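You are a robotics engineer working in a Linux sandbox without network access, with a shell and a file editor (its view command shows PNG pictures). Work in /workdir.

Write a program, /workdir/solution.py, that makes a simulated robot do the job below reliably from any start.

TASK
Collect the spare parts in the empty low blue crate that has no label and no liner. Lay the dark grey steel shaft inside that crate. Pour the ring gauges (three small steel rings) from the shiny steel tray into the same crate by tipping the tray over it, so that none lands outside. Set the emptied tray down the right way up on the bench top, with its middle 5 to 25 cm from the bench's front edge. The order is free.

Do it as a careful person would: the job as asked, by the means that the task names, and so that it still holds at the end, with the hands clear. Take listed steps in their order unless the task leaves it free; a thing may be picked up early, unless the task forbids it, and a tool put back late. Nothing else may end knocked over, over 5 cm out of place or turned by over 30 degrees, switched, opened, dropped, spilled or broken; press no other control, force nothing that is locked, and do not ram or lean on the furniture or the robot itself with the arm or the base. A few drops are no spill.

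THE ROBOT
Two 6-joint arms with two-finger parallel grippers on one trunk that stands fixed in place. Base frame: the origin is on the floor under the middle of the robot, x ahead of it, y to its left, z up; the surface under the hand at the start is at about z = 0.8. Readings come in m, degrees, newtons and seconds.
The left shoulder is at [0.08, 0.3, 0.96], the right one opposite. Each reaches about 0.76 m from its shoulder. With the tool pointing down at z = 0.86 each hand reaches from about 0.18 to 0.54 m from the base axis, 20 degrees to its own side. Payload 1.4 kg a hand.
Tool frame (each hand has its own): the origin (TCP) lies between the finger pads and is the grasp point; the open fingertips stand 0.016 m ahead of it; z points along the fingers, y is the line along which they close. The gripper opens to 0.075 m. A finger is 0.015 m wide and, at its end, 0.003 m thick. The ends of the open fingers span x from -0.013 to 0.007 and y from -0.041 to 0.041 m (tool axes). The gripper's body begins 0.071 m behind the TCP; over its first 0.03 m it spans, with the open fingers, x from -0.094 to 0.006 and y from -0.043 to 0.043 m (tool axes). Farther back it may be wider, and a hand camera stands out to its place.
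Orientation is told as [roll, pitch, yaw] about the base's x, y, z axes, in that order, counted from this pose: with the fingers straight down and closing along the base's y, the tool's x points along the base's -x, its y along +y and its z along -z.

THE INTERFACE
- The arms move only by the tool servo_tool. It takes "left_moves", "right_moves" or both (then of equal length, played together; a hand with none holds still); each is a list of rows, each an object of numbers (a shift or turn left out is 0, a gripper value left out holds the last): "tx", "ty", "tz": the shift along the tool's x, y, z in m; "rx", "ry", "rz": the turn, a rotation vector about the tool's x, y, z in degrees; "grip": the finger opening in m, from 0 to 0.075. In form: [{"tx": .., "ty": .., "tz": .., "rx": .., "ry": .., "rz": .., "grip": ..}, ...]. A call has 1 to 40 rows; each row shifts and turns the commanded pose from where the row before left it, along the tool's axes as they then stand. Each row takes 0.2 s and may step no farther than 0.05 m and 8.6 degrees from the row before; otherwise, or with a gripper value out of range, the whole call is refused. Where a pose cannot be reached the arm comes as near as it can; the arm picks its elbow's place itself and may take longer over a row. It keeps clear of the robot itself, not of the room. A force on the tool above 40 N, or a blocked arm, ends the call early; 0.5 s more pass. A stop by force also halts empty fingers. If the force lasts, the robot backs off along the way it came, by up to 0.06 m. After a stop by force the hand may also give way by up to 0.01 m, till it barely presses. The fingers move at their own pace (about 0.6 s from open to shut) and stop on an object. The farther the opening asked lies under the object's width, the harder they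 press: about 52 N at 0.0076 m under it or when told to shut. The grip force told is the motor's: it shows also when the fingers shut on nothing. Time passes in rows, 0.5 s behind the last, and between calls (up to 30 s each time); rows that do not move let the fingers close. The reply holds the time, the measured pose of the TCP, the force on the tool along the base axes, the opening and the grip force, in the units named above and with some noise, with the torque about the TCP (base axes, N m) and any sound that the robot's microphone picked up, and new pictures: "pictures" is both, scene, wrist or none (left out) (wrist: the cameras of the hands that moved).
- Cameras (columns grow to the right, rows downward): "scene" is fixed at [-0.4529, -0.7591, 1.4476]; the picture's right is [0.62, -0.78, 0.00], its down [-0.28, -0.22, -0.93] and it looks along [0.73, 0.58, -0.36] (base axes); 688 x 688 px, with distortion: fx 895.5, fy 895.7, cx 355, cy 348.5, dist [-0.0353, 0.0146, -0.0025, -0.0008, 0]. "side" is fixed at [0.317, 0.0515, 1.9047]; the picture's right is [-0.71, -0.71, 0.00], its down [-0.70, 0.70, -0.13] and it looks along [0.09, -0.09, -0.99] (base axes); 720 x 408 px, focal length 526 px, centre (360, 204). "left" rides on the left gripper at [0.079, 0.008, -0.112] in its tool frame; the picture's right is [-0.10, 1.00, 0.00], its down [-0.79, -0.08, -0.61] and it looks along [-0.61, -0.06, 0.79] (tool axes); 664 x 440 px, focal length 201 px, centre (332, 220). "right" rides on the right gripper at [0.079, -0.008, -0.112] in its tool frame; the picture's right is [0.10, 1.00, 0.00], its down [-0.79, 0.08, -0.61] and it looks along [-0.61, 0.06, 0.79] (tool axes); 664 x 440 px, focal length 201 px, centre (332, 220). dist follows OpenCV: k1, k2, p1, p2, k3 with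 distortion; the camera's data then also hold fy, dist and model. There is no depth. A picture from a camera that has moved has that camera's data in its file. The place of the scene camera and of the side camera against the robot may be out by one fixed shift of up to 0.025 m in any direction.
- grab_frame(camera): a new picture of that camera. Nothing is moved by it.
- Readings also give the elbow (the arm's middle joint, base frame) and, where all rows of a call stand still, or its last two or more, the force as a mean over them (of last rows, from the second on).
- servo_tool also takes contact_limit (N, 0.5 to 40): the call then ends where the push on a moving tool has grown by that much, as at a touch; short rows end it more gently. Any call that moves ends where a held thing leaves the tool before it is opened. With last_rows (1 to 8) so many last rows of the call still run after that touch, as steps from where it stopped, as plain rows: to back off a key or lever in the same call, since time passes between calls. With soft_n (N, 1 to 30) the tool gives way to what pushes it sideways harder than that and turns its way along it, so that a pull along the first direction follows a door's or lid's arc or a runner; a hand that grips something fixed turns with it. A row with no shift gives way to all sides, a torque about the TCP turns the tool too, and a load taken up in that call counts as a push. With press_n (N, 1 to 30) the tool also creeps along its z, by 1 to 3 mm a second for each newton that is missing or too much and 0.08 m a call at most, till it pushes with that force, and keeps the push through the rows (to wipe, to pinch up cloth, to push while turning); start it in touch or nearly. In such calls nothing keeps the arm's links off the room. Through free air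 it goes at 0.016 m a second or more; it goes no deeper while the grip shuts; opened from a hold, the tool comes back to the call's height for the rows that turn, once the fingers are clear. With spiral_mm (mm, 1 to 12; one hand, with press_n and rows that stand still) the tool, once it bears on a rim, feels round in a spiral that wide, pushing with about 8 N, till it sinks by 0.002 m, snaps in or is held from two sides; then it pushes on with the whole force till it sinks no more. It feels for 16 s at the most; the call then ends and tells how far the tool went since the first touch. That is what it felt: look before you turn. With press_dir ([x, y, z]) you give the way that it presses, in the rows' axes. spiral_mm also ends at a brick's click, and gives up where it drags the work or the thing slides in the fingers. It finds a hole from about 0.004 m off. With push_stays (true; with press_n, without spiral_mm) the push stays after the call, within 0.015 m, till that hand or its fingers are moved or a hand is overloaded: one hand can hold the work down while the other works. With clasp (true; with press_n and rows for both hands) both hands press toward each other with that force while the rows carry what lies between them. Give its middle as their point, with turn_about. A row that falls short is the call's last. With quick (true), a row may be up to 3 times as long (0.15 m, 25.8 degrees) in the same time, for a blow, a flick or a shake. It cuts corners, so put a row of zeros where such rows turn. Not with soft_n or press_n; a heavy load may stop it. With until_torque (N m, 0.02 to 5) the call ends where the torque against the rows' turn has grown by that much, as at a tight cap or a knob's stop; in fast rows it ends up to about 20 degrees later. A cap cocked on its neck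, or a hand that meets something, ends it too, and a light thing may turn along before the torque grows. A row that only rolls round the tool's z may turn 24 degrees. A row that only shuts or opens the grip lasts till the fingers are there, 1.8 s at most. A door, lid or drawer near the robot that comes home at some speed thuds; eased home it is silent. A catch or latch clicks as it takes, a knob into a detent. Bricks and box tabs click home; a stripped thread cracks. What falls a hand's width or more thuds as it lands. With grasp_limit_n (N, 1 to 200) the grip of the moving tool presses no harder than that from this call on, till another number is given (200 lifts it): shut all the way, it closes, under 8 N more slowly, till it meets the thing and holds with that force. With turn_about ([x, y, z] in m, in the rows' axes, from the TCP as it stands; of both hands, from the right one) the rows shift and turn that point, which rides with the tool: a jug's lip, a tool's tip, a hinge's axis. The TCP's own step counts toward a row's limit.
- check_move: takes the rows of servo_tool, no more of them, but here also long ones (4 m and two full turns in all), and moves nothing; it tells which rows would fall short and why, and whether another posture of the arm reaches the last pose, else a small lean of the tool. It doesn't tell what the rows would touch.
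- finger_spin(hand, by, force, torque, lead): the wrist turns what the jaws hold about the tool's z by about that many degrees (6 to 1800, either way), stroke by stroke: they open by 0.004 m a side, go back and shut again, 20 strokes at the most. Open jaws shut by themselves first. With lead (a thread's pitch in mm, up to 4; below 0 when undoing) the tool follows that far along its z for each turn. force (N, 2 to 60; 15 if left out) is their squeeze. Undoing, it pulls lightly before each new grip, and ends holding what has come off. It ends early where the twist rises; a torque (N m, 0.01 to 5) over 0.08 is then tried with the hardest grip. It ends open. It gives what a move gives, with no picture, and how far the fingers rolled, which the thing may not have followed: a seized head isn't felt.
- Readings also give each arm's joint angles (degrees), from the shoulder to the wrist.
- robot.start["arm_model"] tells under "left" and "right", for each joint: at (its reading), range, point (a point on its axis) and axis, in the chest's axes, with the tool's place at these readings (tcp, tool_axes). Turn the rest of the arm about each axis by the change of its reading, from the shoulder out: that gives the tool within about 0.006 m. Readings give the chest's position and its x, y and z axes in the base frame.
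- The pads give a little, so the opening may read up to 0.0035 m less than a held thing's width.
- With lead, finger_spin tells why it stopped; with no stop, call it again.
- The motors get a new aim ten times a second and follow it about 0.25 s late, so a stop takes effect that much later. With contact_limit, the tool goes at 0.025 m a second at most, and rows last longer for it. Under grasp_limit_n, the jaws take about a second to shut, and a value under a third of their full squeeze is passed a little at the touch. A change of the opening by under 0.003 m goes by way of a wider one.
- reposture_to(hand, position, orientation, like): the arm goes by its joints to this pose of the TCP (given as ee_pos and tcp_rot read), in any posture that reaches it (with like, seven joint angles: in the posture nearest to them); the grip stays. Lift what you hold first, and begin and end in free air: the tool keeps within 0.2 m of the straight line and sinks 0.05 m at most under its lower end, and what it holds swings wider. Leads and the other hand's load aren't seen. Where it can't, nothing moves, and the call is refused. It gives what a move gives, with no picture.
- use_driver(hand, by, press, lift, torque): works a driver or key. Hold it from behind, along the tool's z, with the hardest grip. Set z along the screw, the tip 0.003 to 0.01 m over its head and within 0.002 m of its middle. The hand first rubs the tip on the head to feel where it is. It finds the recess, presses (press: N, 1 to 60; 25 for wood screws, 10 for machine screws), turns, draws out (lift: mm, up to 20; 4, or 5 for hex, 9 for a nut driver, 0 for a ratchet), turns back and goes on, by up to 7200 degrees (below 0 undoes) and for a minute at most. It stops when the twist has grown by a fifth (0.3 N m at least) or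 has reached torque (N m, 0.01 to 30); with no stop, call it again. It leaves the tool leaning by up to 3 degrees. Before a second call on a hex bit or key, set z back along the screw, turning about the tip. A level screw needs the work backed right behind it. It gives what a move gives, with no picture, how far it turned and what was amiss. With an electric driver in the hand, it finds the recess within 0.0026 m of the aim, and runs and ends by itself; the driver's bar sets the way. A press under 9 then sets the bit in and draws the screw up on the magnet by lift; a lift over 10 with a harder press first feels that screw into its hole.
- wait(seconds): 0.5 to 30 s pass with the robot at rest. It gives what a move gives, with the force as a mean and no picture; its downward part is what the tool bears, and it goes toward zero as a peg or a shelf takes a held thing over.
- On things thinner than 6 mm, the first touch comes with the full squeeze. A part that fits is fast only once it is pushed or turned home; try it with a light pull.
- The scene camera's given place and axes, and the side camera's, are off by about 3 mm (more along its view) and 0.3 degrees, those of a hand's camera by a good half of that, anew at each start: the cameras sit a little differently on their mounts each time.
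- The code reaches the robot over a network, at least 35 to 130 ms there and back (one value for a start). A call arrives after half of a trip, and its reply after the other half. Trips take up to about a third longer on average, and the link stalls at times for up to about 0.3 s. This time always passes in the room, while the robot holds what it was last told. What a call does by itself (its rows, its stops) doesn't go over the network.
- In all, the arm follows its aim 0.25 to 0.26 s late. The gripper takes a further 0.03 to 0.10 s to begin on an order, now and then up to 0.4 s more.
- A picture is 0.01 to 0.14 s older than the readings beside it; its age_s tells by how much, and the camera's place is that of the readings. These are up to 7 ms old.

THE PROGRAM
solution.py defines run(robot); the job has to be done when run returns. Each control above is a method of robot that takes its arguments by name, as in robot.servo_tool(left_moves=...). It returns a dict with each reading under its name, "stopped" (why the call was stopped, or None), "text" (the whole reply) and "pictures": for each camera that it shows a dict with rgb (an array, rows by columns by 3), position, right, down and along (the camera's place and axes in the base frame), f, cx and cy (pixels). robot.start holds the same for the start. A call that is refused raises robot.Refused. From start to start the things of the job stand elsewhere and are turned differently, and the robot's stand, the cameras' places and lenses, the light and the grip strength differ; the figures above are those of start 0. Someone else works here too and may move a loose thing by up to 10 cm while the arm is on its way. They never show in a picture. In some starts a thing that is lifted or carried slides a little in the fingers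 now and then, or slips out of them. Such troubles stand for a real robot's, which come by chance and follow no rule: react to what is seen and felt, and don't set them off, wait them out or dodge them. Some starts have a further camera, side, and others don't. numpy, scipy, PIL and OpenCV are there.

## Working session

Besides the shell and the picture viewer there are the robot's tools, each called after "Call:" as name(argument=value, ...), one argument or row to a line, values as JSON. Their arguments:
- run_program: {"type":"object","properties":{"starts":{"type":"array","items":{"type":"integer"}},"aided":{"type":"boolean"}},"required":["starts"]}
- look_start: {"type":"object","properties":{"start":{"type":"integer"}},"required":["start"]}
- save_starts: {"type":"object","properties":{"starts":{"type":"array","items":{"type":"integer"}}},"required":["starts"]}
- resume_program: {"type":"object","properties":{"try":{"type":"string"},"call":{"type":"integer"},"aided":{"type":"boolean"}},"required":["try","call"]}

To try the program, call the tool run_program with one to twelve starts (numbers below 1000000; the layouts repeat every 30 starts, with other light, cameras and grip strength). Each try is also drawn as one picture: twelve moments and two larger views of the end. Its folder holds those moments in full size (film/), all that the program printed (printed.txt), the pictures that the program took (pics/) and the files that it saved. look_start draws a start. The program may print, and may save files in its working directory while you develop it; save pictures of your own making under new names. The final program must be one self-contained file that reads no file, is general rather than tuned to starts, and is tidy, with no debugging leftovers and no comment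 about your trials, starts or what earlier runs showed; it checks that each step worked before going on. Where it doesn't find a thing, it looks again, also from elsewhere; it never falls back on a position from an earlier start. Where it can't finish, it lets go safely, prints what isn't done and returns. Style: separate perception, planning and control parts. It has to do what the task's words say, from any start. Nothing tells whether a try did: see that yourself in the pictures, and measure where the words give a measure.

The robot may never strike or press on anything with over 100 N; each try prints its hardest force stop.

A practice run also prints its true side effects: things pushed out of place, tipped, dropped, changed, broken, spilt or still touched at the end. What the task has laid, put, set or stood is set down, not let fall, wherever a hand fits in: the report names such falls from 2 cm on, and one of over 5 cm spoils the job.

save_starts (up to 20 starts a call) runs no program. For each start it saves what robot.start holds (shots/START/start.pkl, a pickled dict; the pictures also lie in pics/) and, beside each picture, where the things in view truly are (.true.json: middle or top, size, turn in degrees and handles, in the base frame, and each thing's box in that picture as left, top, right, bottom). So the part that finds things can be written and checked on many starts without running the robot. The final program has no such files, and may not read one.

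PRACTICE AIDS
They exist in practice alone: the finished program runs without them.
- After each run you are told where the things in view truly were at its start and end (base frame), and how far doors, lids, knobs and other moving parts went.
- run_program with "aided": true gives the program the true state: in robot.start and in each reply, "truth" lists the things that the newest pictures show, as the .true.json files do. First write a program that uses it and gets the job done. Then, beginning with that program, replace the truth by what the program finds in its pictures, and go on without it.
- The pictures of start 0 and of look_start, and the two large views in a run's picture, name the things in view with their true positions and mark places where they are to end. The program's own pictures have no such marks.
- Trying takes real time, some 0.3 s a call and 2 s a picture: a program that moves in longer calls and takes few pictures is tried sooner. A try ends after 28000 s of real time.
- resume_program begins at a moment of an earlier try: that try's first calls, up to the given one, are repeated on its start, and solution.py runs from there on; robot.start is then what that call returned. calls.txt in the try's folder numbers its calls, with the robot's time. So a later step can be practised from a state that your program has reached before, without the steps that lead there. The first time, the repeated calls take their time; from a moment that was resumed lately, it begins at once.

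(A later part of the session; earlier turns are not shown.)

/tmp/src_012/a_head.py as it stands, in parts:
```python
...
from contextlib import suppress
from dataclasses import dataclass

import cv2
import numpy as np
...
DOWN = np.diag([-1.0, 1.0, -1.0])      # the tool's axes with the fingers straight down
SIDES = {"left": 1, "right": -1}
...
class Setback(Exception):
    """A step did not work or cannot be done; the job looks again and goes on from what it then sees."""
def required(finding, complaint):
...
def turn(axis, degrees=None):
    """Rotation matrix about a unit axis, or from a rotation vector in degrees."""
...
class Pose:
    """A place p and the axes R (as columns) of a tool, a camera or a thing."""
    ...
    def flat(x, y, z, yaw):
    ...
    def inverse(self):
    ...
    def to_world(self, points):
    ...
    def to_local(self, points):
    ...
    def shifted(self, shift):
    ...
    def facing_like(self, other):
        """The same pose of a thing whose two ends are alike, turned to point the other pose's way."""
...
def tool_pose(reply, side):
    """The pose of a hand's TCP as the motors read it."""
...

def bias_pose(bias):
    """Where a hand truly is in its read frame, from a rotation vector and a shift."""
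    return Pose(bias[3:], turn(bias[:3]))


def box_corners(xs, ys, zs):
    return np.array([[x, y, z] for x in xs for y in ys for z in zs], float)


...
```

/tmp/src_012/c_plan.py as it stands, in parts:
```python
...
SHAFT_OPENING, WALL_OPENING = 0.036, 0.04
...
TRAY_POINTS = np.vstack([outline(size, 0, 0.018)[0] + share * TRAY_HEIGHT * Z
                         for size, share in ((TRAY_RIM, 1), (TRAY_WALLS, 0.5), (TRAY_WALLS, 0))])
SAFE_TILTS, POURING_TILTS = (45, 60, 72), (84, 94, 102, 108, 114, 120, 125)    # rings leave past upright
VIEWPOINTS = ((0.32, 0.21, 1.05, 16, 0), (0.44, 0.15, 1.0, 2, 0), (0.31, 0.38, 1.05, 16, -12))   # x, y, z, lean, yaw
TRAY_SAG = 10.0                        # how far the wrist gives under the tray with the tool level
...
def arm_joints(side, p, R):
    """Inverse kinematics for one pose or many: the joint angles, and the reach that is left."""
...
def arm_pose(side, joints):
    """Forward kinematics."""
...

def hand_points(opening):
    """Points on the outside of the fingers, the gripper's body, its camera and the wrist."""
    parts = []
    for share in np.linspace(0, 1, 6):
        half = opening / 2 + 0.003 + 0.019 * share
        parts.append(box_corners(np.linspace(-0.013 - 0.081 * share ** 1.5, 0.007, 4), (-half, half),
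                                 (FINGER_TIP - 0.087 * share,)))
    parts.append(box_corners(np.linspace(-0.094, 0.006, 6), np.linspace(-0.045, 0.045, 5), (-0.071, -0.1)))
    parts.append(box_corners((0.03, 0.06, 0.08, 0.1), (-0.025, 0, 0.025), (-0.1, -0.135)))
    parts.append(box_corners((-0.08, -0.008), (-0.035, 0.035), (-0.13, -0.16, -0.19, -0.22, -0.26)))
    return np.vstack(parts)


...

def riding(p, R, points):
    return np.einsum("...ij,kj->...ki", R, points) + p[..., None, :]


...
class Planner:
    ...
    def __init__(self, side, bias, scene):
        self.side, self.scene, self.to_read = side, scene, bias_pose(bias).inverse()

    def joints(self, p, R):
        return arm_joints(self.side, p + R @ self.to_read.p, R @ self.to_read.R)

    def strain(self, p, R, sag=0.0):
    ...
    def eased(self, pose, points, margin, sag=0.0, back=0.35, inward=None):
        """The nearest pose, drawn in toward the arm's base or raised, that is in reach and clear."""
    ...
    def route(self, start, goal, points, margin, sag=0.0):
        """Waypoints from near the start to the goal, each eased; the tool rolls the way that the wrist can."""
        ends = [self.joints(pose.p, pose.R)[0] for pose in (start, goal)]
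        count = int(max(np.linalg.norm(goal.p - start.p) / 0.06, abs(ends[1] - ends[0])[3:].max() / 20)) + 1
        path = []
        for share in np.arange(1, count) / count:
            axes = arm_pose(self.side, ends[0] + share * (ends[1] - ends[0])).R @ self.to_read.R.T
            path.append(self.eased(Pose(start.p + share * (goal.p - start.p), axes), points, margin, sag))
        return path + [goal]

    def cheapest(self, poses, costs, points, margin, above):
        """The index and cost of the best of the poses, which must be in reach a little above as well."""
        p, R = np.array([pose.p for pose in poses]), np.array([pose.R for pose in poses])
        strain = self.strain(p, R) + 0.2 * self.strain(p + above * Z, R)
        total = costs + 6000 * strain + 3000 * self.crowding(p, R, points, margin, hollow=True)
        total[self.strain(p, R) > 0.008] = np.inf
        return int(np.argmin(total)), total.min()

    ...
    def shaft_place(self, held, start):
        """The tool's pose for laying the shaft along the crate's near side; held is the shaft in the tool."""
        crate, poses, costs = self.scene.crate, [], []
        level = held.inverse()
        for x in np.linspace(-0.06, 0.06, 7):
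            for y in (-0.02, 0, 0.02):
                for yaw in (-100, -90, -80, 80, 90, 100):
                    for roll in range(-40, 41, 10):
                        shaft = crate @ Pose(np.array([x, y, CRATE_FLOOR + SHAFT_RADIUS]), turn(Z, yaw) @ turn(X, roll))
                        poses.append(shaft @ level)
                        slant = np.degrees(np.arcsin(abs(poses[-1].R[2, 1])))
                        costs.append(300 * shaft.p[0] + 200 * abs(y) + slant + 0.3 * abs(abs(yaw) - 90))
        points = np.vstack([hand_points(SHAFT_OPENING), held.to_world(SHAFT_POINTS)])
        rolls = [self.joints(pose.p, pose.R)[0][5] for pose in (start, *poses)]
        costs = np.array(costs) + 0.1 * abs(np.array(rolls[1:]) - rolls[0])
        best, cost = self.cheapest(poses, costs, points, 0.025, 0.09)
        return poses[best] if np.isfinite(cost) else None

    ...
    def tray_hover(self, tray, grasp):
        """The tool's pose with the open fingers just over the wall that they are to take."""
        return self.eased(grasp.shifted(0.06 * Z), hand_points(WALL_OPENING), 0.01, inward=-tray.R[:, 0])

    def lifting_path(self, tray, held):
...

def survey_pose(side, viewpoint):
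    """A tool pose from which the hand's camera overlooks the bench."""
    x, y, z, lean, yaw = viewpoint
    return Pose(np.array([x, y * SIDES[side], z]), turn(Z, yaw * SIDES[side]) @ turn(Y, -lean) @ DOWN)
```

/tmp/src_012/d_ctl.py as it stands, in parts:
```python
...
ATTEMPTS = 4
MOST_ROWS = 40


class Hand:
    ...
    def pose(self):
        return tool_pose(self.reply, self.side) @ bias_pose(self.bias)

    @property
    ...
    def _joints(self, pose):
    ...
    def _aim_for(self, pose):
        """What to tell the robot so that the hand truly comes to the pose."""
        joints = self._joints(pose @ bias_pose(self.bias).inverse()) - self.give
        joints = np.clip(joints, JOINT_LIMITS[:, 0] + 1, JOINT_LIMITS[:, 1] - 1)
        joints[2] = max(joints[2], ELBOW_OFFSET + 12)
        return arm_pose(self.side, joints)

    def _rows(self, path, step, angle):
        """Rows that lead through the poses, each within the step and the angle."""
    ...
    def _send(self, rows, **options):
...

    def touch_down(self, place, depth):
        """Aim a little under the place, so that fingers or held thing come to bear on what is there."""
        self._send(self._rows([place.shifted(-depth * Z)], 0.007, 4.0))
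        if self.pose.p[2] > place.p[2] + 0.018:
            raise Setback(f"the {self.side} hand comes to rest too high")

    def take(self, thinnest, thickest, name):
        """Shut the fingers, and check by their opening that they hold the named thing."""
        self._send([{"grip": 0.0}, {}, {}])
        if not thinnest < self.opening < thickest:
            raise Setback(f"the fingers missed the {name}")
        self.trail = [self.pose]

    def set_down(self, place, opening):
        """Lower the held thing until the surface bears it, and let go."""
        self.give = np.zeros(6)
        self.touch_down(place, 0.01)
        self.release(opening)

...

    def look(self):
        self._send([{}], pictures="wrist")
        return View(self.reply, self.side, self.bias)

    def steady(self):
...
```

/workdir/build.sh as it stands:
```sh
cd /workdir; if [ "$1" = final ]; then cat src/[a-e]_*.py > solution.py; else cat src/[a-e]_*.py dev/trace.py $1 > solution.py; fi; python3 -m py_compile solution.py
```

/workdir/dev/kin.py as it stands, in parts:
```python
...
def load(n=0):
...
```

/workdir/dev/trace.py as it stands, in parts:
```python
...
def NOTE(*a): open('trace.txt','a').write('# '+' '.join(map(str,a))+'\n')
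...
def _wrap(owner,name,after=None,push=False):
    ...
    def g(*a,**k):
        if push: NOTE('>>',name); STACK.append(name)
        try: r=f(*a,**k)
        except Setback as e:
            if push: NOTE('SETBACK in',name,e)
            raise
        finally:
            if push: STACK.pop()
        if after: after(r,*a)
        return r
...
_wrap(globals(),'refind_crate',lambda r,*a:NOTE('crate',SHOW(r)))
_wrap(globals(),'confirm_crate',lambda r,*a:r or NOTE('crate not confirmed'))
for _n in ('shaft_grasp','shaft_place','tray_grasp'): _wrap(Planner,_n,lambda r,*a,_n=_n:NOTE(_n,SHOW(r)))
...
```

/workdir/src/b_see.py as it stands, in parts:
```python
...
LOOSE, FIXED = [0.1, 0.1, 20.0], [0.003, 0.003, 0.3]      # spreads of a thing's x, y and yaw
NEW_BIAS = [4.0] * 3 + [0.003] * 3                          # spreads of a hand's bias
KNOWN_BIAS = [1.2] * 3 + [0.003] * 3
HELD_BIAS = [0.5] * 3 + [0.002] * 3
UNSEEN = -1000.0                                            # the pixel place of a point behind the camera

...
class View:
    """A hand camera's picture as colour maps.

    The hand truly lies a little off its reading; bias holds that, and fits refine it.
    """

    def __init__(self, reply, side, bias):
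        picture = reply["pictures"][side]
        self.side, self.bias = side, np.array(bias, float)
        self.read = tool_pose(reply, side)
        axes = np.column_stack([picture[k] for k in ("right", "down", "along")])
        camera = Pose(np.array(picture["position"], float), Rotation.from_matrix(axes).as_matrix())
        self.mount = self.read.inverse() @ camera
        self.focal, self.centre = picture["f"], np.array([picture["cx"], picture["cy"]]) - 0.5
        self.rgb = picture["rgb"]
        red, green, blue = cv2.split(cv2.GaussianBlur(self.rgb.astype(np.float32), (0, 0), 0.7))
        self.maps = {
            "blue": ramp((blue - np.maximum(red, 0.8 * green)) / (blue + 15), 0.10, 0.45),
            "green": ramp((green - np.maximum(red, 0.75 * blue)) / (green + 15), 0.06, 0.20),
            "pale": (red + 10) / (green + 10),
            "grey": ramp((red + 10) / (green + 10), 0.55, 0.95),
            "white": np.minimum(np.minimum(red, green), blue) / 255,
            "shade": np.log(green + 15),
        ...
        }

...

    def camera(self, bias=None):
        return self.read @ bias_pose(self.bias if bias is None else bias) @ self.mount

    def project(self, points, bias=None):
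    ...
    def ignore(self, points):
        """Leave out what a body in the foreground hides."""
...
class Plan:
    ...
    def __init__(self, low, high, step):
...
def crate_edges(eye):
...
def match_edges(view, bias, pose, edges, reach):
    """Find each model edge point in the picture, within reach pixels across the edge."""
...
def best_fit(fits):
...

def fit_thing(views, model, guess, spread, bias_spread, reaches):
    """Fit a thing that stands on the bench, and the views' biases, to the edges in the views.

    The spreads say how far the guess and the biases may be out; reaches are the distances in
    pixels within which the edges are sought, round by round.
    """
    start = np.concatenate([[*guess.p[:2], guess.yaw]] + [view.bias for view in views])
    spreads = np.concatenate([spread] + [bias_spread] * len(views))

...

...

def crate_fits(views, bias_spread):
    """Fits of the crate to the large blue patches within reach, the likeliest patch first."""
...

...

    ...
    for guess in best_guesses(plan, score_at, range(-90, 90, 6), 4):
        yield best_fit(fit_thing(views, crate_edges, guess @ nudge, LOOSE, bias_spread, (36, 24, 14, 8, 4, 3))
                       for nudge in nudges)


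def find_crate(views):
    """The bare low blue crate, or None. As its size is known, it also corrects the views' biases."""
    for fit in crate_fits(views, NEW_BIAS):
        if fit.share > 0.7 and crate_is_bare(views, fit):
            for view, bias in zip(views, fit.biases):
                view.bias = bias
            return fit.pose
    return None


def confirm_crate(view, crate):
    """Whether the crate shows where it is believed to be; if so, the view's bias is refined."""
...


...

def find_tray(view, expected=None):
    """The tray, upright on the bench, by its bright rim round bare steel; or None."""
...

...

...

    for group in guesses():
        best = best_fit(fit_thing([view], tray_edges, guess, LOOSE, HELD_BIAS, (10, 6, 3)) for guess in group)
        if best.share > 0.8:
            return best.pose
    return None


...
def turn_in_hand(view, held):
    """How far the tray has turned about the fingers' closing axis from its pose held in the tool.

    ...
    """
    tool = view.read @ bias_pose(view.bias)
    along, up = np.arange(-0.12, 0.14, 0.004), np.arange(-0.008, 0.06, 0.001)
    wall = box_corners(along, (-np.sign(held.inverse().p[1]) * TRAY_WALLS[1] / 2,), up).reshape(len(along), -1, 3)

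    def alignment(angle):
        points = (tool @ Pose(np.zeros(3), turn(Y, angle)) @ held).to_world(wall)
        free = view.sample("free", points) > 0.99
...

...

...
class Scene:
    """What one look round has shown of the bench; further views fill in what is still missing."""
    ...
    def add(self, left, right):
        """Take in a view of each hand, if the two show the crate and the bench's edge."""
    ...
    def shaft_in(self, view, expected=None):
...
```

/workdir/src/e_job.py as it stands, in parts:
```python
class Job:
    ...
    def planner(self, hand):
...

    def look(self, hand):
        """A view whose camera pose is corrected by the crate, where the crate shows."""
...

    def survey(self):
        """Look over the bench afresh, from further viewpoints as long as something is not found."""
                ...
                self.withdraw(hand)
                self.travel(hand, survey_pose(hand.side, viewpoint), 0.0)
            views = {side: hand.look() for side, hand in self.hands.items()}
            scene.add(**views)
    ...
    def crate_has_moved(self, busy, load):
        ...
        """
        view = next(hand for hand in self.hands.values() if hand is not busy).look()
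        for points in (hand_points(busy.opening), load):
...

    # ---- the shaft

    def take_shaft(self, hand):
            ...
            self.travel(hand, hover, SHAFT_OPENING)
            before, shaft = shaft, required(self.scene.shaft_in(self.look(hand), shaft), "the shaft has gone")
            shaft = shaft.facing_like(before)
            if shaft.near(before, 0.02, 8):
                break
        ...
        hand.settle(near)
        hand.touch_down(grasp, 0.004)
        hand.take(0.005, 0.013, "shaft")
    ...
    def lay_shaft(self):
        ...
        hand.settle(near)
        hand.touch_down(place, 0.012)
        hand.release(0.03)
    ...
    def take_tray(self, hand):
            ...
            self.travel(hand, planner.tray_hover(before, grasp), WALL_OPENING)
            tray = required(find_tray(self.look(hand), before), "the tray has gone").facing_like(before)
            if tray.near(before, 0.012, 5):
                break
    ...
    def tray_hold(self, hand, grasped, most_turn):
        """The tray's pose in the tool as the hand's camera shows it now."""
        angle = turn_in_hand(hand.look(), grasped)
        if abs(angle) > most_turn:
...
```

```bash
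cd /workdir/dev && cat > s23.py <<'E'
# collect edge matches per view
from pv import *
from multiprocessing import Pool
R=pickle.load(open('bias.pkl','rb'))
def one(name):
    log=pickle.load(open(f'/workdir/runs/{name}/log.pkl','rb')); out=[]
    c=Pose(*log[-1][4]['crate']); C=Pose.flat(*(np.round((c.p[:2]-[.025,0])/.05)*.05+[.025,0]),.8,0)
    for row in [r for r in R if r[0]==name and r[6]>.8 and r[5]>35]:
        n,b,r,step,st=next(e for e in log if e[0]==row[1] and np.allclose(np.delete(e[2][e[0]+'_joint angles'],2),row[3]))
        v=View(r,n,row[4])
        loaded=n=='right' and step in('tip_tray','set_tray_down')
        if loaded: v.ignore((v.read@bias_pose(b)@Pose(*st['held'])).to_world(TRAY_POINTS))
        M=[match_edges(v,v.bias,C,e,3) for e in crate_edges(C.to_local(v.camera().p)) if len(e.points)]
        P,F,A,S=[np.concatenate(x) for x in zip(*M)]; k=(S>.4)&(abs(((v.project(C.to_world(P))-F)*A).sum(1))<2)
        out.append(dict(name=name,side=n,step=step,q=row[3],bias=row[4],read=(v.read.p,v.read.R),mount=(v.mount.p,v.mount.R),f=v.focal,c=v.centre,P=C.to_world(P[k]),F=F[k],A=A[k],loaded=loaded,model=r.get('arm_model')))
    return out
pickle.dump(sum(Pool(2).map(one,sorted({r[0] for r in R})),[]),open('match.pkl','wb'))
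E
python3 s23.py; cat > s24.py <<'E'
from pv import *
from scipy.optimize import least_squares
M=pickle.load(open('match.pkl','rb'))
def res(m,T,cam=None):
    c=T@Pose(*m['mount'])
    if cam is not None: c=c@bias_pose(cam)
    L=c.to_local(m['P']); return ((L[:,:2]/L[:,2:]*m['f']+m['c']-m['F'])*m['A']).sum(1)
def jo(m,d): 
    return Pose(*m['read'])@arm_pose(m['side'],m['q']).inverse()@arm_pose(m['side'],m['q']+d)
def pre(m,b):
    Rz=Pose(np.zeros(3),turn(Z,SIDES[m['side']]*m['q'][5])); return Pose(*m['read'])@Rz@bias_pose(b)@Rz.inverse()
B=[4]*3+[.006]*3; CAM=[.2]*3+[.002]*3
models={'free':(None,None),'tool':(B,lambda m,x:(Pose(*m['read'])@bias_pose(x),None)),
 'pre':(B,lambda m,x:(pre(m,x),None)),
 'pre+cam':(B+CAM,lambda m,x:(pre(m,x[:6]),x[6:])),
 'joint':([3]*6,lambda m,x:(jo(m,x),None)),
 'joint+cam':([3]*6+CAM,lambda m,x:(jo(m,x[:6]),x[6:])),
}
if __name__=='__main__':
  tot={k:[] for k in models}
  for key in sorted({(m['name'],m['side']) for m in M}):
    V=[m for m in M if (m['name'],m['side'])==key and not m['loaded']]; line=f"{key[0][-3:]} {key[1][0]} n={len(V)}"
    for k,(sp,fn) in models.items():
        if fn is None: r=np.concatenate([res(m,Pose(*m['read'])@bias_pose(m['bias'])) for m in V]); tot[k].append(r.std()); line+=f" {r.std():.2f}"; continue
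        sp=np.array(sp); f=lambda s:np.concatenate([res(m,*fn(m,s*sp))/3 for m in V]+[s])
        o=least_squares(f,np.zeros(len(sp))); r=3*o.fun[:-len(sp)]; tot[k].append(np.sqrt((r**2).mean())); line+=f" {tot[k][-1]:.2f}"
    print(line,(o.x*sp)[:6].round(1),(o.x*sp)[6:9].round(1),((o.x*sp)[9:]*1e3).round().astype(int))
  print({k:np.mean(v).round(2) for k,v in tot.items()})
E
time python3 s24.py
```

```text
100 l n=4 0.66 3.21 0.93 0.86 1.42 1.11 [-1.1  1.1 -1.2  1.9 -1.4  0.6] [0.1 0.2 0.1] [ 2  5 -1]
100 r n=3 0.53 2.05 0.97 0.86 1.43 0.82 [ 0.7 -0.5  0.4 -2.9  0.3  1. ] [ 0.3 -0.1  0.1] [-4 -5 -3]
101 l n=9 0.61 5.53 4.10 4.04 4.60 4.12 [ 0.8  0.4 -4.4  0.7 -1.3  1.4] [-0.4  0.7  0.4] [  5 -12  -4]
101 r n=11 0.52 2.44 1.83 1.26 1.64 1.08 [-0.2  1.1 -0.8  2.   1.6 -0.3] [-0.2 -0.3 -0.4] [7 8 1]
t90 l n=5 0.59 2.01 1.62 1.30 1.52 1.32 [-0.8  0.9 -1.   0.5 -1.8  1. ] [-0.4  0.3  0.2] [-2  0 -5]
t90 r n=3 0.43 0.57 0.73 0.68 0.85 0.61 [-0.3 -0.5  0.2  0.7  1.2  0.1] [-0.  -0.1 -0.1] [3 2 2]
t91 l n=8 0.45 2.15 1.21 0.98 1.93 1.56 [ 0.7  0.2  0.4  0.8 -0.9  3.4] [0.4 0.5 0.2] [8 8 0]
t91 r n=3 0.39 0.81 0.97 0.69 1.23 0.83 [ 0.2 -1.   1.1  0.7  0.7  1.9] [-0.2 -0.3 -0.2] [-1  5  2]
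t92 l n=4 0.48 1.79 1.00 0.63 0.72 0.57 [-0.6  0.6 -1.4  0.9 -1.9  1.4] [-0.3  0.1  0.1] [ 0 -1  1]
t92 r n=5 0.43 1.00 1.21 0.71 1.28 0.71 [ 0.   0.2 -0.5  0.9  1.1 -1. ] [-0.5 -0.2 -0.3] [4 2 2]
t93 l n=4 0.42 3.28 1.91 1.48 2.45 1.40 [ 3.3  2.7 -4.4  2.1  4.3 -2.5] [0.5 0.5 0.5] [-3 -4 -5]
t93 r n=3 0.44 1.17 0.94 0.82 0.79 0.61 [-1.2 -0.7  0.3  0.6 -0.8  2.2] [-0.  -0.  -0.1] [3 1 1]
t94 l n=4 0.56 3.61 1.35 1.17 1.85 0.97 [ 1.1 -0.4  0.9 -3.7  0.7 -1.3] [-0.1 -0.1 -0.2] [ 5 -8 -7]
t94 r n=3 0.38 1.82 1.40 1.05 2.22 0.86 [-0.7 -0.2  0.7  2.1  2.3  0.6] [-0.4 -0.2 -0.4] [8 8 5]
t95 l n=6 0.61 2.06 1.46 1.24 1.31 1.08 [-0.3  1.2 -2.2  0.9  1.4  1.7] [0.1 0.4 0.4] [-6 -1  1]
t95 r n=5 0.43 3.19 1.71 1.04 1.65 0.99 [-1.   0.3 -0.8  2.4 -1.1 -1.6] [-0.3 -0.3 -0.3] [4 4 2]
t96 l n=3 0.70 1.91 1.69 0.88 1.35 0.90 [ 1.3 -1.1 -0.4 -2.1  0.7 -0.8] [-0.4  0.2  0.1] [ 3 -3 -1]
t96 r n=3 0.47 1.62 1.13 0.93 0.75 0.64 [-1.7 -0.9  1.7 -1.5 -2.6 -1.4] [-0.  -0.1 -0.1] [2 1 1]
t97 l n=4 0.58 1.86 1.43 1.00 2.43 1.76 [ 1.   1.  -2.6  1.9  1.7 -0.9] [0.9 0.5 0.5] [-3 -3  2]
t97 r n=3 0.46 0.86 0.99 0.79 0.86 0.61 [-0.9 -0.9  1.4 -0.5  0.1  0.4] [-0.1 -0.1 -0.1] [2 2 2]
t98 l n=4 0.52 1.95 0.87 0.74 1.50 0.98 [ 1.   1.3 -2.6  1.1  2.5 -1.1] [0.6 0.4 0.3] [-3 -2  1]
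t98 r n=4 0.36 0.54 0.55 0.51 0.61 0.51 [-0.  -0.2  0.4 -0.7  0.3  0.5] [-0.1 -0.1 -0.1] [2 1 1]
t99 l n=4 0.55 1.44 1.34 1.14 1.05 0.84 [-1.1  1.7 -1.5  1.2 -1.1  2.2] [-0.2 -0.2 -0.1] [-2  1 -4]
t99 r n=3 0.39 1.04 0.54 0.47 0.84 0.46 [ 0.4 -1.1  0.6 -1.2 -0.1 -1.4] [ 0.2 -0.1 -0. ] [-2 -3 -2]
121 l n=4 0.51 2.29 1.50 1.12 1.89 1.74 [-0.   2.9 -3.2  2.8 -0.5  2.5] [ 0.1  0.2 -0. ] [ 4  4 -3]
121 r n=7 0.43 1.05 1.07 0.68 1.22 0.54 [-0.7 -1.3  1.9 -0.2  0.9  1.3] [-0.2 -0.1 -0.2] [5 5 4]
122 l n=2 0.41 0.54 0.54 0.54 0.54 0.53 [-0.1  1.1 -1.4  0.6 -1.5  2. ] [-0. -0. -0.] [0 0 0]
122 r n=3 0.50 0.54 0.65 0.64 0.86 0.67 [ 0.3  0.  -0.5  1.   1.1 -1. ] [-0.  -0.1 -0.1] [2 3 2]
126 l n=8 0.54 3.13 0.98 0.74 1.23 0.80 [ 0.2 -4.1  4.2 -5.1  1.1 -2. ] [ 0.3 -0.1  0. ] [-3  3  2]
126 r n=3 0.48 1.57 0.96 0.80 0.76 0.61 [-1.  -1.5  1.7 -0.8 -2.6 -0.7] [-0.  -0.1 -0.1] [2 2 2]
131 l n=3 0.67 1.69 1.71 0.84 1.80 1.05 [-0.5 -0.4 -0.8 -0.5 -1.9  0.9] [-0.9 -0.5 -0.3] [-4  0  0]
131 r n=5 0.46 1.26 0.96 0.76 1.55 0.75 [-0.2 -0.3 -0.   2.3  1.4 -0.3] [-0.2 -0.2 -0.3] [5 7 5]
134 l n=5 0.48 1.64 1.27 0.97 2.08 1.05 [ 0.   0.6 -2.   2.   2.  -5.2] [1.  0.3 0.5] [-8 -2  4]
134 r n=4 0.45 1.28 1.53 1.20 1.43 0.82 [ 1.1  1.  -1.5  1.7  2.  -1.2] [-0.5 -0.2 -0.2] [1 4 5]
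138 l n=4 0.56 6.93 3.32 2.02 4.73 3.10 [ 0.9  3.5 -0.1  1.3  1.2 -4.1] [0.1 1.5 1.1] [  3  18 -17]
138 r n=21 0.41 3.82 2.37 0.98 2.20 0.87 [-1.9 -0.1  0.3  4.1 -1.7 -2.2] [-0.6 -1.  -1. ] [ 7 11  9]
{'free': np.float64(0.5), 'tool': np.float64(2.05), 'pre': np.float64(1.35), 'pre+cam': np.float64(1.02), 'joint': np.float64(1.57), 'joint+cam': np.float64(1.05)}
real	0m21.937s
user	0m28.720s
sys	0m0.188s
```

```bash
cd /workdir && cat > dev/ed.py <<'E'
def edit(f,pairs):
    f='/workdir/'+f; s=open(f).read()
    for a,b in pairs:
        if isinstance(a,tuple): i=s.index(a[0]); a=s[i:s.index(a[1],i)]
        assert s.count(a)==1,(s.count(a),a); s=s.replace(a,b)
    open(f,'w').write(s)
E
cd dev && python3 - <<'E'
from ed import edit
edit('src/a_head.py',[
(('def bias_pose(','def box_corners('),'''def tool_roll(side, joints):
    """How far the tool is rolled back about its z against the wrist."""
    return SIDES[side] * np.asarray(joints)[..., -1]


def bias_pose(bias, roll):
    """Where a hand truly is in its read frame.

    The bias, a rotation vector and a shift, comes from the arm: it does not roll with the tool.
    """
    spin = turn(Z, roll)
    return Pose(spin @ bias[3:], turn(spin @ bias[:3]))


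'''),
])
edit('src/b_see.py',[
(('NEW_BIAS =','UNSEEN ='),'''NEW_BIAS = [4.0] * 3 + [0.004] * 3                          # spreads of a hand's bias: not yet measured,
OLD_BIAS = [1.5] * 3 + [0.006] * 3                          # measured in another posture,
FRESH_BIAS = [0.5] * 3 + [0.002] * 3                        # and measured in this one
'''),
('''    The hand truly lies a little off its reading; bias holds that, and fits refine it.
''','''    The hand truly lies a little off its reading: bias holds that, and spread how far it may be out.
'''),
('''    def __init__(self, reply, side, bias):
        picture = reply["pictures"][side]
        self.side, self.bias = side, np.array(bias, float)
        self.read = tool_pose(reply, side)
''','''    def __init__(self, reply, side, bias, spread):
        picture = reply["pictures"][side]
        self.side, self.bias, self.spread = side, bias, spread
        self.read, self.roll = tool_pose(reply, side), tool_roll(side, reply[side + "_joint angles"])
'''),
('''    def camera(self, bias=None):
        return self.read @ bias_pose(self.bias if bias is None else bias) @ self.mount
''','''    def correct(self, bias):
        self.bias, self.spread = bias, FRESH_BIAS

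    def tool(self, bias=None):
        return self.read @ bias_pose(self.bias if bias is None else bias, self.roll)

    def camera(self, bias=None):
        return self.tool(bias) @ self.mount
'''),
('''def fit_thing(views, model, guess, spread, bias_spread, reaches):
    """Fit a thing that stands on the bench, and the views' biases, to the edges in the views.

    The spreads say how far the guess and the biases may be out; reaches are the distances in
    pixels within which the edges are sought, round by round.
    """''','''def fit_thing(views, model, guess, spread, reaches):
    """Fit a thing that stands on the bench, and the views' biases, to the edges in the views.

    The spread says how far the guess may be out; reaches are the distances in pixels within which
    the edges are sought, round by round.
    """'''),
('[spread] + [bias_spread] * len(views)','[spread] + [view.spread for view in views]'),
('def crate_fits(views, bias_spread):','def crate_fits(views):'),
('''        yield best_fit(fit_thing(views, crate_edges, guess @ nudge, LOOSE, bias_spread, (36, 24, 14, 8, 4, 3))
                       for nudge in nudges)
''','''        yield best_fit(fit_thing(views, crate_edges, guess @ nudge, LOOSE, WIDE_SEARCH) for nudge in nudges)
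'''),
('crate_fits(views, NEW_BIAS)','crate_fits(views)'),
('''                view.bias = bias
            return fit.pose''','''                view.correct(bias)
            return fit.pose'''),
(('def confirm_crate(','def find_tray('),'''def correct_by_crate(view, crate):
    """Correct the view's bias, if the crate shows where it is believed to be."""
    fit = best_fit(fit_thing([view], crate_edges, crate, FIXED, WIDE_SEARCH[skip:]) for skip in range(4))
    change = fit.biases[0] - view.bias
    if fit.share > 0.7 and np.linalg.norm(change[:3]) < 4.5 and np.linalg.norm(change[3:]) < 0.02:
        view.correct(fit.biases[0])


def refind_crate(view, crate):
    """The crate, where it was or elsewhere, in a view whose bias is known; or None."""
    fit = best_fit([fit_thing([view], crate_edges, crate, LOOSE, NARROW_SEARCH), next(crate_fits([view]))])
    return fit.pose.facing_like(crate) if fit.share > 0.6 else None


'''),
('guess, LOOSE, HELD_BIAS, (10, 6, 3)) for guess in group)','guess, LOOSE, NARROW_SEARCH) for guess in group)'),
('''        if best.share > 0.8:
            return best.pose''','''        if best.share > 0.8:
            if view.spread is not FRESH_BIAS:
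                view.correct(best.biases[0])
            return best.pose'''),
('''UNSEEN =''','''WIDE_SEARCH, NARROW_SEARCH = (36, 24, 14, 8, 4, 3), (10, 6, 3)
UNSEEN ='''),
('''    tool = view.read @ bias_pose(view.bias)
''',''),
('(tool @ Pose(np.zeros(3), turn(Y, angle)) @ held)','(view.tool() @ Pose(np.zeros(3), turn(Y, angle)) @ held)'),
])
edit('src/c_plan.py',[
('(0.44, 0.15, 1.0, 2, 0)','(0.44, 0.15, 1.0, 8, 0)'),
('''def hand_points(opening):''','''def biased_joints(side, bias, p, R):
    """Inverse kinematics of true poses: the joint readings at which a hand with this bias comes there."""
    joints, reach = arm_joints(side, p, R)
    for _ in range(2):
        spin = turn(np.multiply.outer(tool_roll(side, joints), Z))
        wrist = R @ spin @ turn(-bias[:3])
        joints, reach = arm_joints(side, p - wrist @ bias[3:], wrist @ np.swapaxes(spin, -1, -2))
    return joints, reach


def hand_points(opening):'''),
('''        self.side, self.scene, self.to_read = side, scene, bias_pose(bias).inverse()

    def joints(self, p, R):
        return arm_joints(self.side, p + R @ self.to_read.p, R @ self.to_read.R)
''','''        self.side, self.bias, self.scene = side, bias, scene

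    def joints(self, p, R):
        return biased_joints(self.side, self.bias, p, R)
'''),
('''            axes = arm_pose(self.side, ends[0] + share * (ends[1] - ends[0])).R @ self.to_read.R.T
''','''            joints = ends[0] + share * (ends[1] - ends[0])
            axes = arm_pose(self.side, joints).R @ bias_pose(self.bias, tool_roll(self.side, joints)).R
'''),
('''        rolls = [self.joints(pose.p, pose.R)[0][5] for pose in (start, *poses)]
        costs = np.array(costs) + 0.1 * abs(np.array(rolls[1:]) - rolls[0])
''','''        rolls = self.joints(*stacked([start, *poses]))[0][:, 5]
        costs = np.array(costs) + 0.1 * abs(rolls[1:] - rolls[0])
'''),
('''        p, R = np.array([pose.p for pose in poses]), np.array([pose.R for pose in poses])
''','''        p, R = stacked(poses)
'''),
('''def riding(p, R, points):''','''def stacked(poses):
    return np.array([pose.p for pose in poses]), np.array([pose.R for pose in poses])


def riding(p, R, points):'''),
('''        """The tool's pose with the open fingers just over the wall that they are to take."""
        return self.eased(grasp.shifted(0.06 * Z), hand_points(WALL_OPENING), 0.01, inward=-tray.R[:, 0])
''','''        """The tool's pose with the open fingers just over the wall and the tray's near end in view."""
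        inward = -tray.R[:, 0]
        return self.eased(grasp.shifted(0.06 * Z + 0.04 * inward), hand_points(WALL_OPENING), 0.01, inward=inward)
'''),
('''

def survey_pose(side, viewpoint):
    """A tool pose from which the hand's camera overlooks the bench."""
    x, y, z, lean, yaw = viewpoint
    return Pose(np.array([x, y * SIDES[side], z]), turn(Z, yaw * SIDES[side]) @ turn(Y, -lean) @ DOWN)
''',''),
('''    # ---- the shaft
''','''    def survey_pose(self, viewpoint):
        """A tool pose from which the hand's camera overlooks the bench."""
        (x, y, z, lean, yaw), sign = viewpoint, SIDES[self.side]
        pose = Pose(np.array([x, y * sign, z]), turn(Z, yaw * sign) @ turn(Y, -lean) @ DOWN)
        return self.eased(pose, hand_points(0.0), 0.04)

    # ---- the shaft
'''),
])
edit('src/d_ctl.py',[
('''        return tool_pose(self.reply, self.side) @ bias_pose(self.bias)
''','''        roll = tool_roll(self.side, self.reply[self.side + "_joint angles"])
        return tool_pose(self.reply, self.side) @ bias_pose(self.bias, roll)
'''),
('self._joints(pose @ bias_pose(self.bias).inverse()) - self.give','biased_joints(self.side, self.bias, pose.p, pose.R)[0] - self.give'),
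(('    def touch_down(','    def take('),'''    def touch_down(self, place, depth):
        """Aim under the place by the depth, and lower still until the fingers or the held thing bear."""
        self._send(self._rows([place.shifted(-depth * Z)], 0.007, 4.0))
        for further in FEELING_STEP * np.arange(1, 5):
            height = self.pose.p[2]
            self._send(self._rows([place.shifted(-(depth + further) * Z)], 0.004, 4.0))
            if height - self.pose.p[2] < 0.4 * FEELING_STEP:
                break
        else:
            raise Setback(f"the {self.side} hand meets no surface")
        if self.pose.p[2] > place.p[2] + 0.025:
            raise Setback(f"the {self.side} hand comes to rest too high")

'''),
('MOST_ROWS = 40\n','MOST_ROWS = 40\nFEELING_STEP = 0.007\n'),
('self.touch_down(place, 0.01)','self.touch_down(place, 0.003)'),
('''    def look(self):
        self._send([{}], pictures="wrist")
        return View(self.reply, self.side, self.bias)
''','''    def look(self, spread):
        self._send([{}], pictures="wrist")
        return View(self.reply, self.side, self.bias, spread)
'''),
])
edit('src/e_job.py',[
(('    def look(self, hand):','    def survey('),'''    def look(self, hand, find):
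        """What find makes of a new view from the hand, whose bias is corrected on the way."""
        view = hand.look(OLD_BIAS)
        correct_by_crate(view, self.scene.crate)
        finding = find(view)
        hand.bias = view.bias
        return finding

'''),
('survey_pose(hand.side, viewpoint)','self.planner(hand).survey_pose(viewpoint)'),
('side: hand.look() for','side: hand.look(NEW_BIAS) for'),
('if hand is not busy).look()','if hand is not busy).look(FRESH_BIAS)'),
('''            before, shaft = shaft, required(self.scene.shaft_in(self.look(hand), shaft), "the shaft has gone")
            shaft = shaft.facing_like(before)
''','''            before, seen = shaft, self.look(hand, partial(self.scene.shaft_in, expected=shaft))
            shaft = required(seen, "the shaft has gone").facing_like(before)
'''),
('hand.touch_down(grasp, 0.004)','hand.touch_down(grasp, 0.0)'),
('''        self.look(hand)
        near =''','''        near ='''),
('hand.touch_down(place, 0.012)','hand.touch_down(place, 0.004)'),
('''            tray = required(find_tray(self.look(hand), before), "the tray has gone").facing_like(before)
''','''            seen = self.look(hand, partial(find_tray, expected=before))
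            tray = required(seen, "the tray has gone").facing_like(before)
'''),
('turn_in_hand(hand.look(), grasped)','turn_in_hand(hand.look(OLD_BIAS), grasped)'),
])
edit('src/a_head.py',[('from dataclasses import dataclass\n','from dataclasses import dataclass\nfrom functools import partial\n')])
edit('dev/trace.py',[
("_wrap(globals(),'confirm_crate',lambda r,*a:r or NOTE('crate not confirmed'))","_wrap(globals(),'correct_by_crate',lambda r,v,c:NOTE('crate confirmed' if v.spread is FRESH_BIAS else 'crate NOT confirmed',v.bias[:3].round(1),(v.bias[3:]*1e3).round()))"),
("if after: after(r,*a)","if after: after(r,*a,*k.values())"),
])
E
cd .. && sh build.sh && cat > dev/s25.py <<'E'
# replay hover looks offline with the new model
from pv import *
from multiprocessing import Pool
def one(f):
    log=pickle.load(open(f,'rb')); out=f.split('/')[-2][-8:]
    s=Scene(); V={n:View(r,n,np.zeros(6),NEW_BIAS) for n,b,r,*_ in log[:2]}; s.add(**V)
    C=Pose.flat(*(np.round((s.crate.p[:2]-[.025,0])/.05)*.05+[.025,0]),.8,0); seen=set()
    for n,b,r,step,st in log:
        if (n,step) in (('left','take_shaft'),('right','take_tray'),('left','lay_shaft')) and step not in seen:
            seen.add(step); v=View(r,n,V[n].bias,OLD_BIAS); t0=v.tool(); correct_by_crate(v,s.crate); ok=v.spread is FRESH_BIAS; d=v.bias-V[n].bias
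            out+=f" | {step[:6]} {'ok' if ok else 'NO'} {np.linalg.norm(d[:3]):.1f} {((v.tool().p-t0.p)*1e3).round().astype(int)}"
            if step=='take_tray':
                for vv in (v,View(r,n,V[n].bias,OLD_BIAS)):
                    t=find_tray(vv,s.tray); out+=' None' if t is None else f" {((vv.tool().p-t.p-(v.tool().p-C.p-[-.005,-.32,0]))*1e3).round().astype(int)}"
    return out
for l in Pool(2).imap(one,sorted(glob.glob('/workdir/runs/009*/log.pkl')+glob.glob('/workdir/runs/013*/log.pkl'))): print(l)
E
cd dev; time python3 s25.py
```

```text
start100 | take_s ok 0.3 [ 0 -1  1] | lay_sh ok 0.4 [1 0 1] | take_t ok 1.3 [-1 -4 -1] [1 0 0] [ 1  0 -2]
start101 | take_s ok 1.0 [-1  2 -2] | lay_sh ok 1.0 [-8  0  6] | take_t ok 1.0 [-2  2  1] [6 0 0] [ 8 -9  6]
_start90 | take_s ok 0.3 [ 0 -2  3] | lay_sh ok 0.4 [ 0  1 -1] | take_t ok 0.8 [-1  0  3] [4 0 0] [ 3  0 -3]
_start91 | take_s ok 0.6 [0 0 3] | lay_sh ok 0.3 [ 1  0 -2] | take_t ok 0.4 [0 1 6] [ 2 -2  0] [ 2 -2 -2]
_start92 | take_s ok 1.6 [-3  0  3] | lay_sh ok 0.9 [1 0 0] | take_t ok 0.6 [0 0 1] [ 3 -1  0] [2 0 0]
_start93 | take_s ok 0.9 [-2 -3 -2] | lay_sh ok 0.8 [1 0 2] | take_t ok 0.6 [0 1 4] [4 0 0] [ 3  0 -2]
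_start94 | take_s ok 0.8 [ 0  2 -2] | lay_sh ok 0.7 [-2  0  3] | take_t ok 1.3 [1 3 1] [ 1 -2  0] [ 2 -1  2]
_start95 | take_s ok 0.5 [-3  0  3] | lay_sh ok 0.7 [ 0  0 -2] | take_t ok 0.6 [1 2 4] [ 5 -1  0] [  8 -11   6]
_start96 | take_s NO 0.0 [0 0 0] | lay_sh ok 1.2 [-4  0  6] | take_t ok 1.1 [ 1 -2 -1] [3 1 0] [ 4  2 -1]
_start97 | take_s ok 0.4 [-1 -2  1] | lay_sh ok 0.6 [0 1 0] | take_t ok 0.7 [-1 -1  3] [5 0 0] [ 5  0 -2]
_start98 | take_s ok 0.6 [-1 -1 -2] | lay_sh ok 0.5 [0 0 1] | take_t ok 0.6 [-1 -1 -1] [4 1 0] [ 4  1 -1]
_start99 | take_s ok 0.3 [-1 -2  2] | lay_sh ok 0.7 [-1  2 -2] | take_t ok 0.5 [ 0 -2  2] [2 0 0] [ 2  0 -2]
start121 | take_s ok 0.5 [0 0 1] | lay_sh ok 1.1 [ 0  2 -4] | take_t ok 0.4 [0 1 3] [ 6 -1  0] [ 6 -1 -2]
start122 | take_s NO 0.0 [0 0 0] | lay_sh ok 0.5 [1 0 0] | take_t ok 0.9 [-2  1  3] [ 2 -2  0] [ 1 -2 -2]
start126 | take_s ok 1.4 [-3 -1  4] | take_t ok 0.6 [1 0 3] [-6  1  0] [-5  1 -2]
start131 | take_s ok 0.9 [-2  3 -1] | lay_sh ok 1.3 [-7  1  1] | take_t ok 0.8 [-1  3  3] [ 3 -3  0] [-14  -2  -2]
start134 | take_s ok 1.0 [-2 -3  2] | lay_sh ok 0.6 [ 1 -1  0] | take_t ok 0.9 [-1  0 -1] [7 4 0] [ 6  4 -2]
start138 | take_s ok 1.0 [ 1 -4  5] | lay_sh ok 1.2 [ 6  2 -1] | take_t ok 1.1 [0 2 5] [1 3 0] [ 0  3 -2]
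real	1m49.885s
user	3m22.137s
sys	0m1.292s
```

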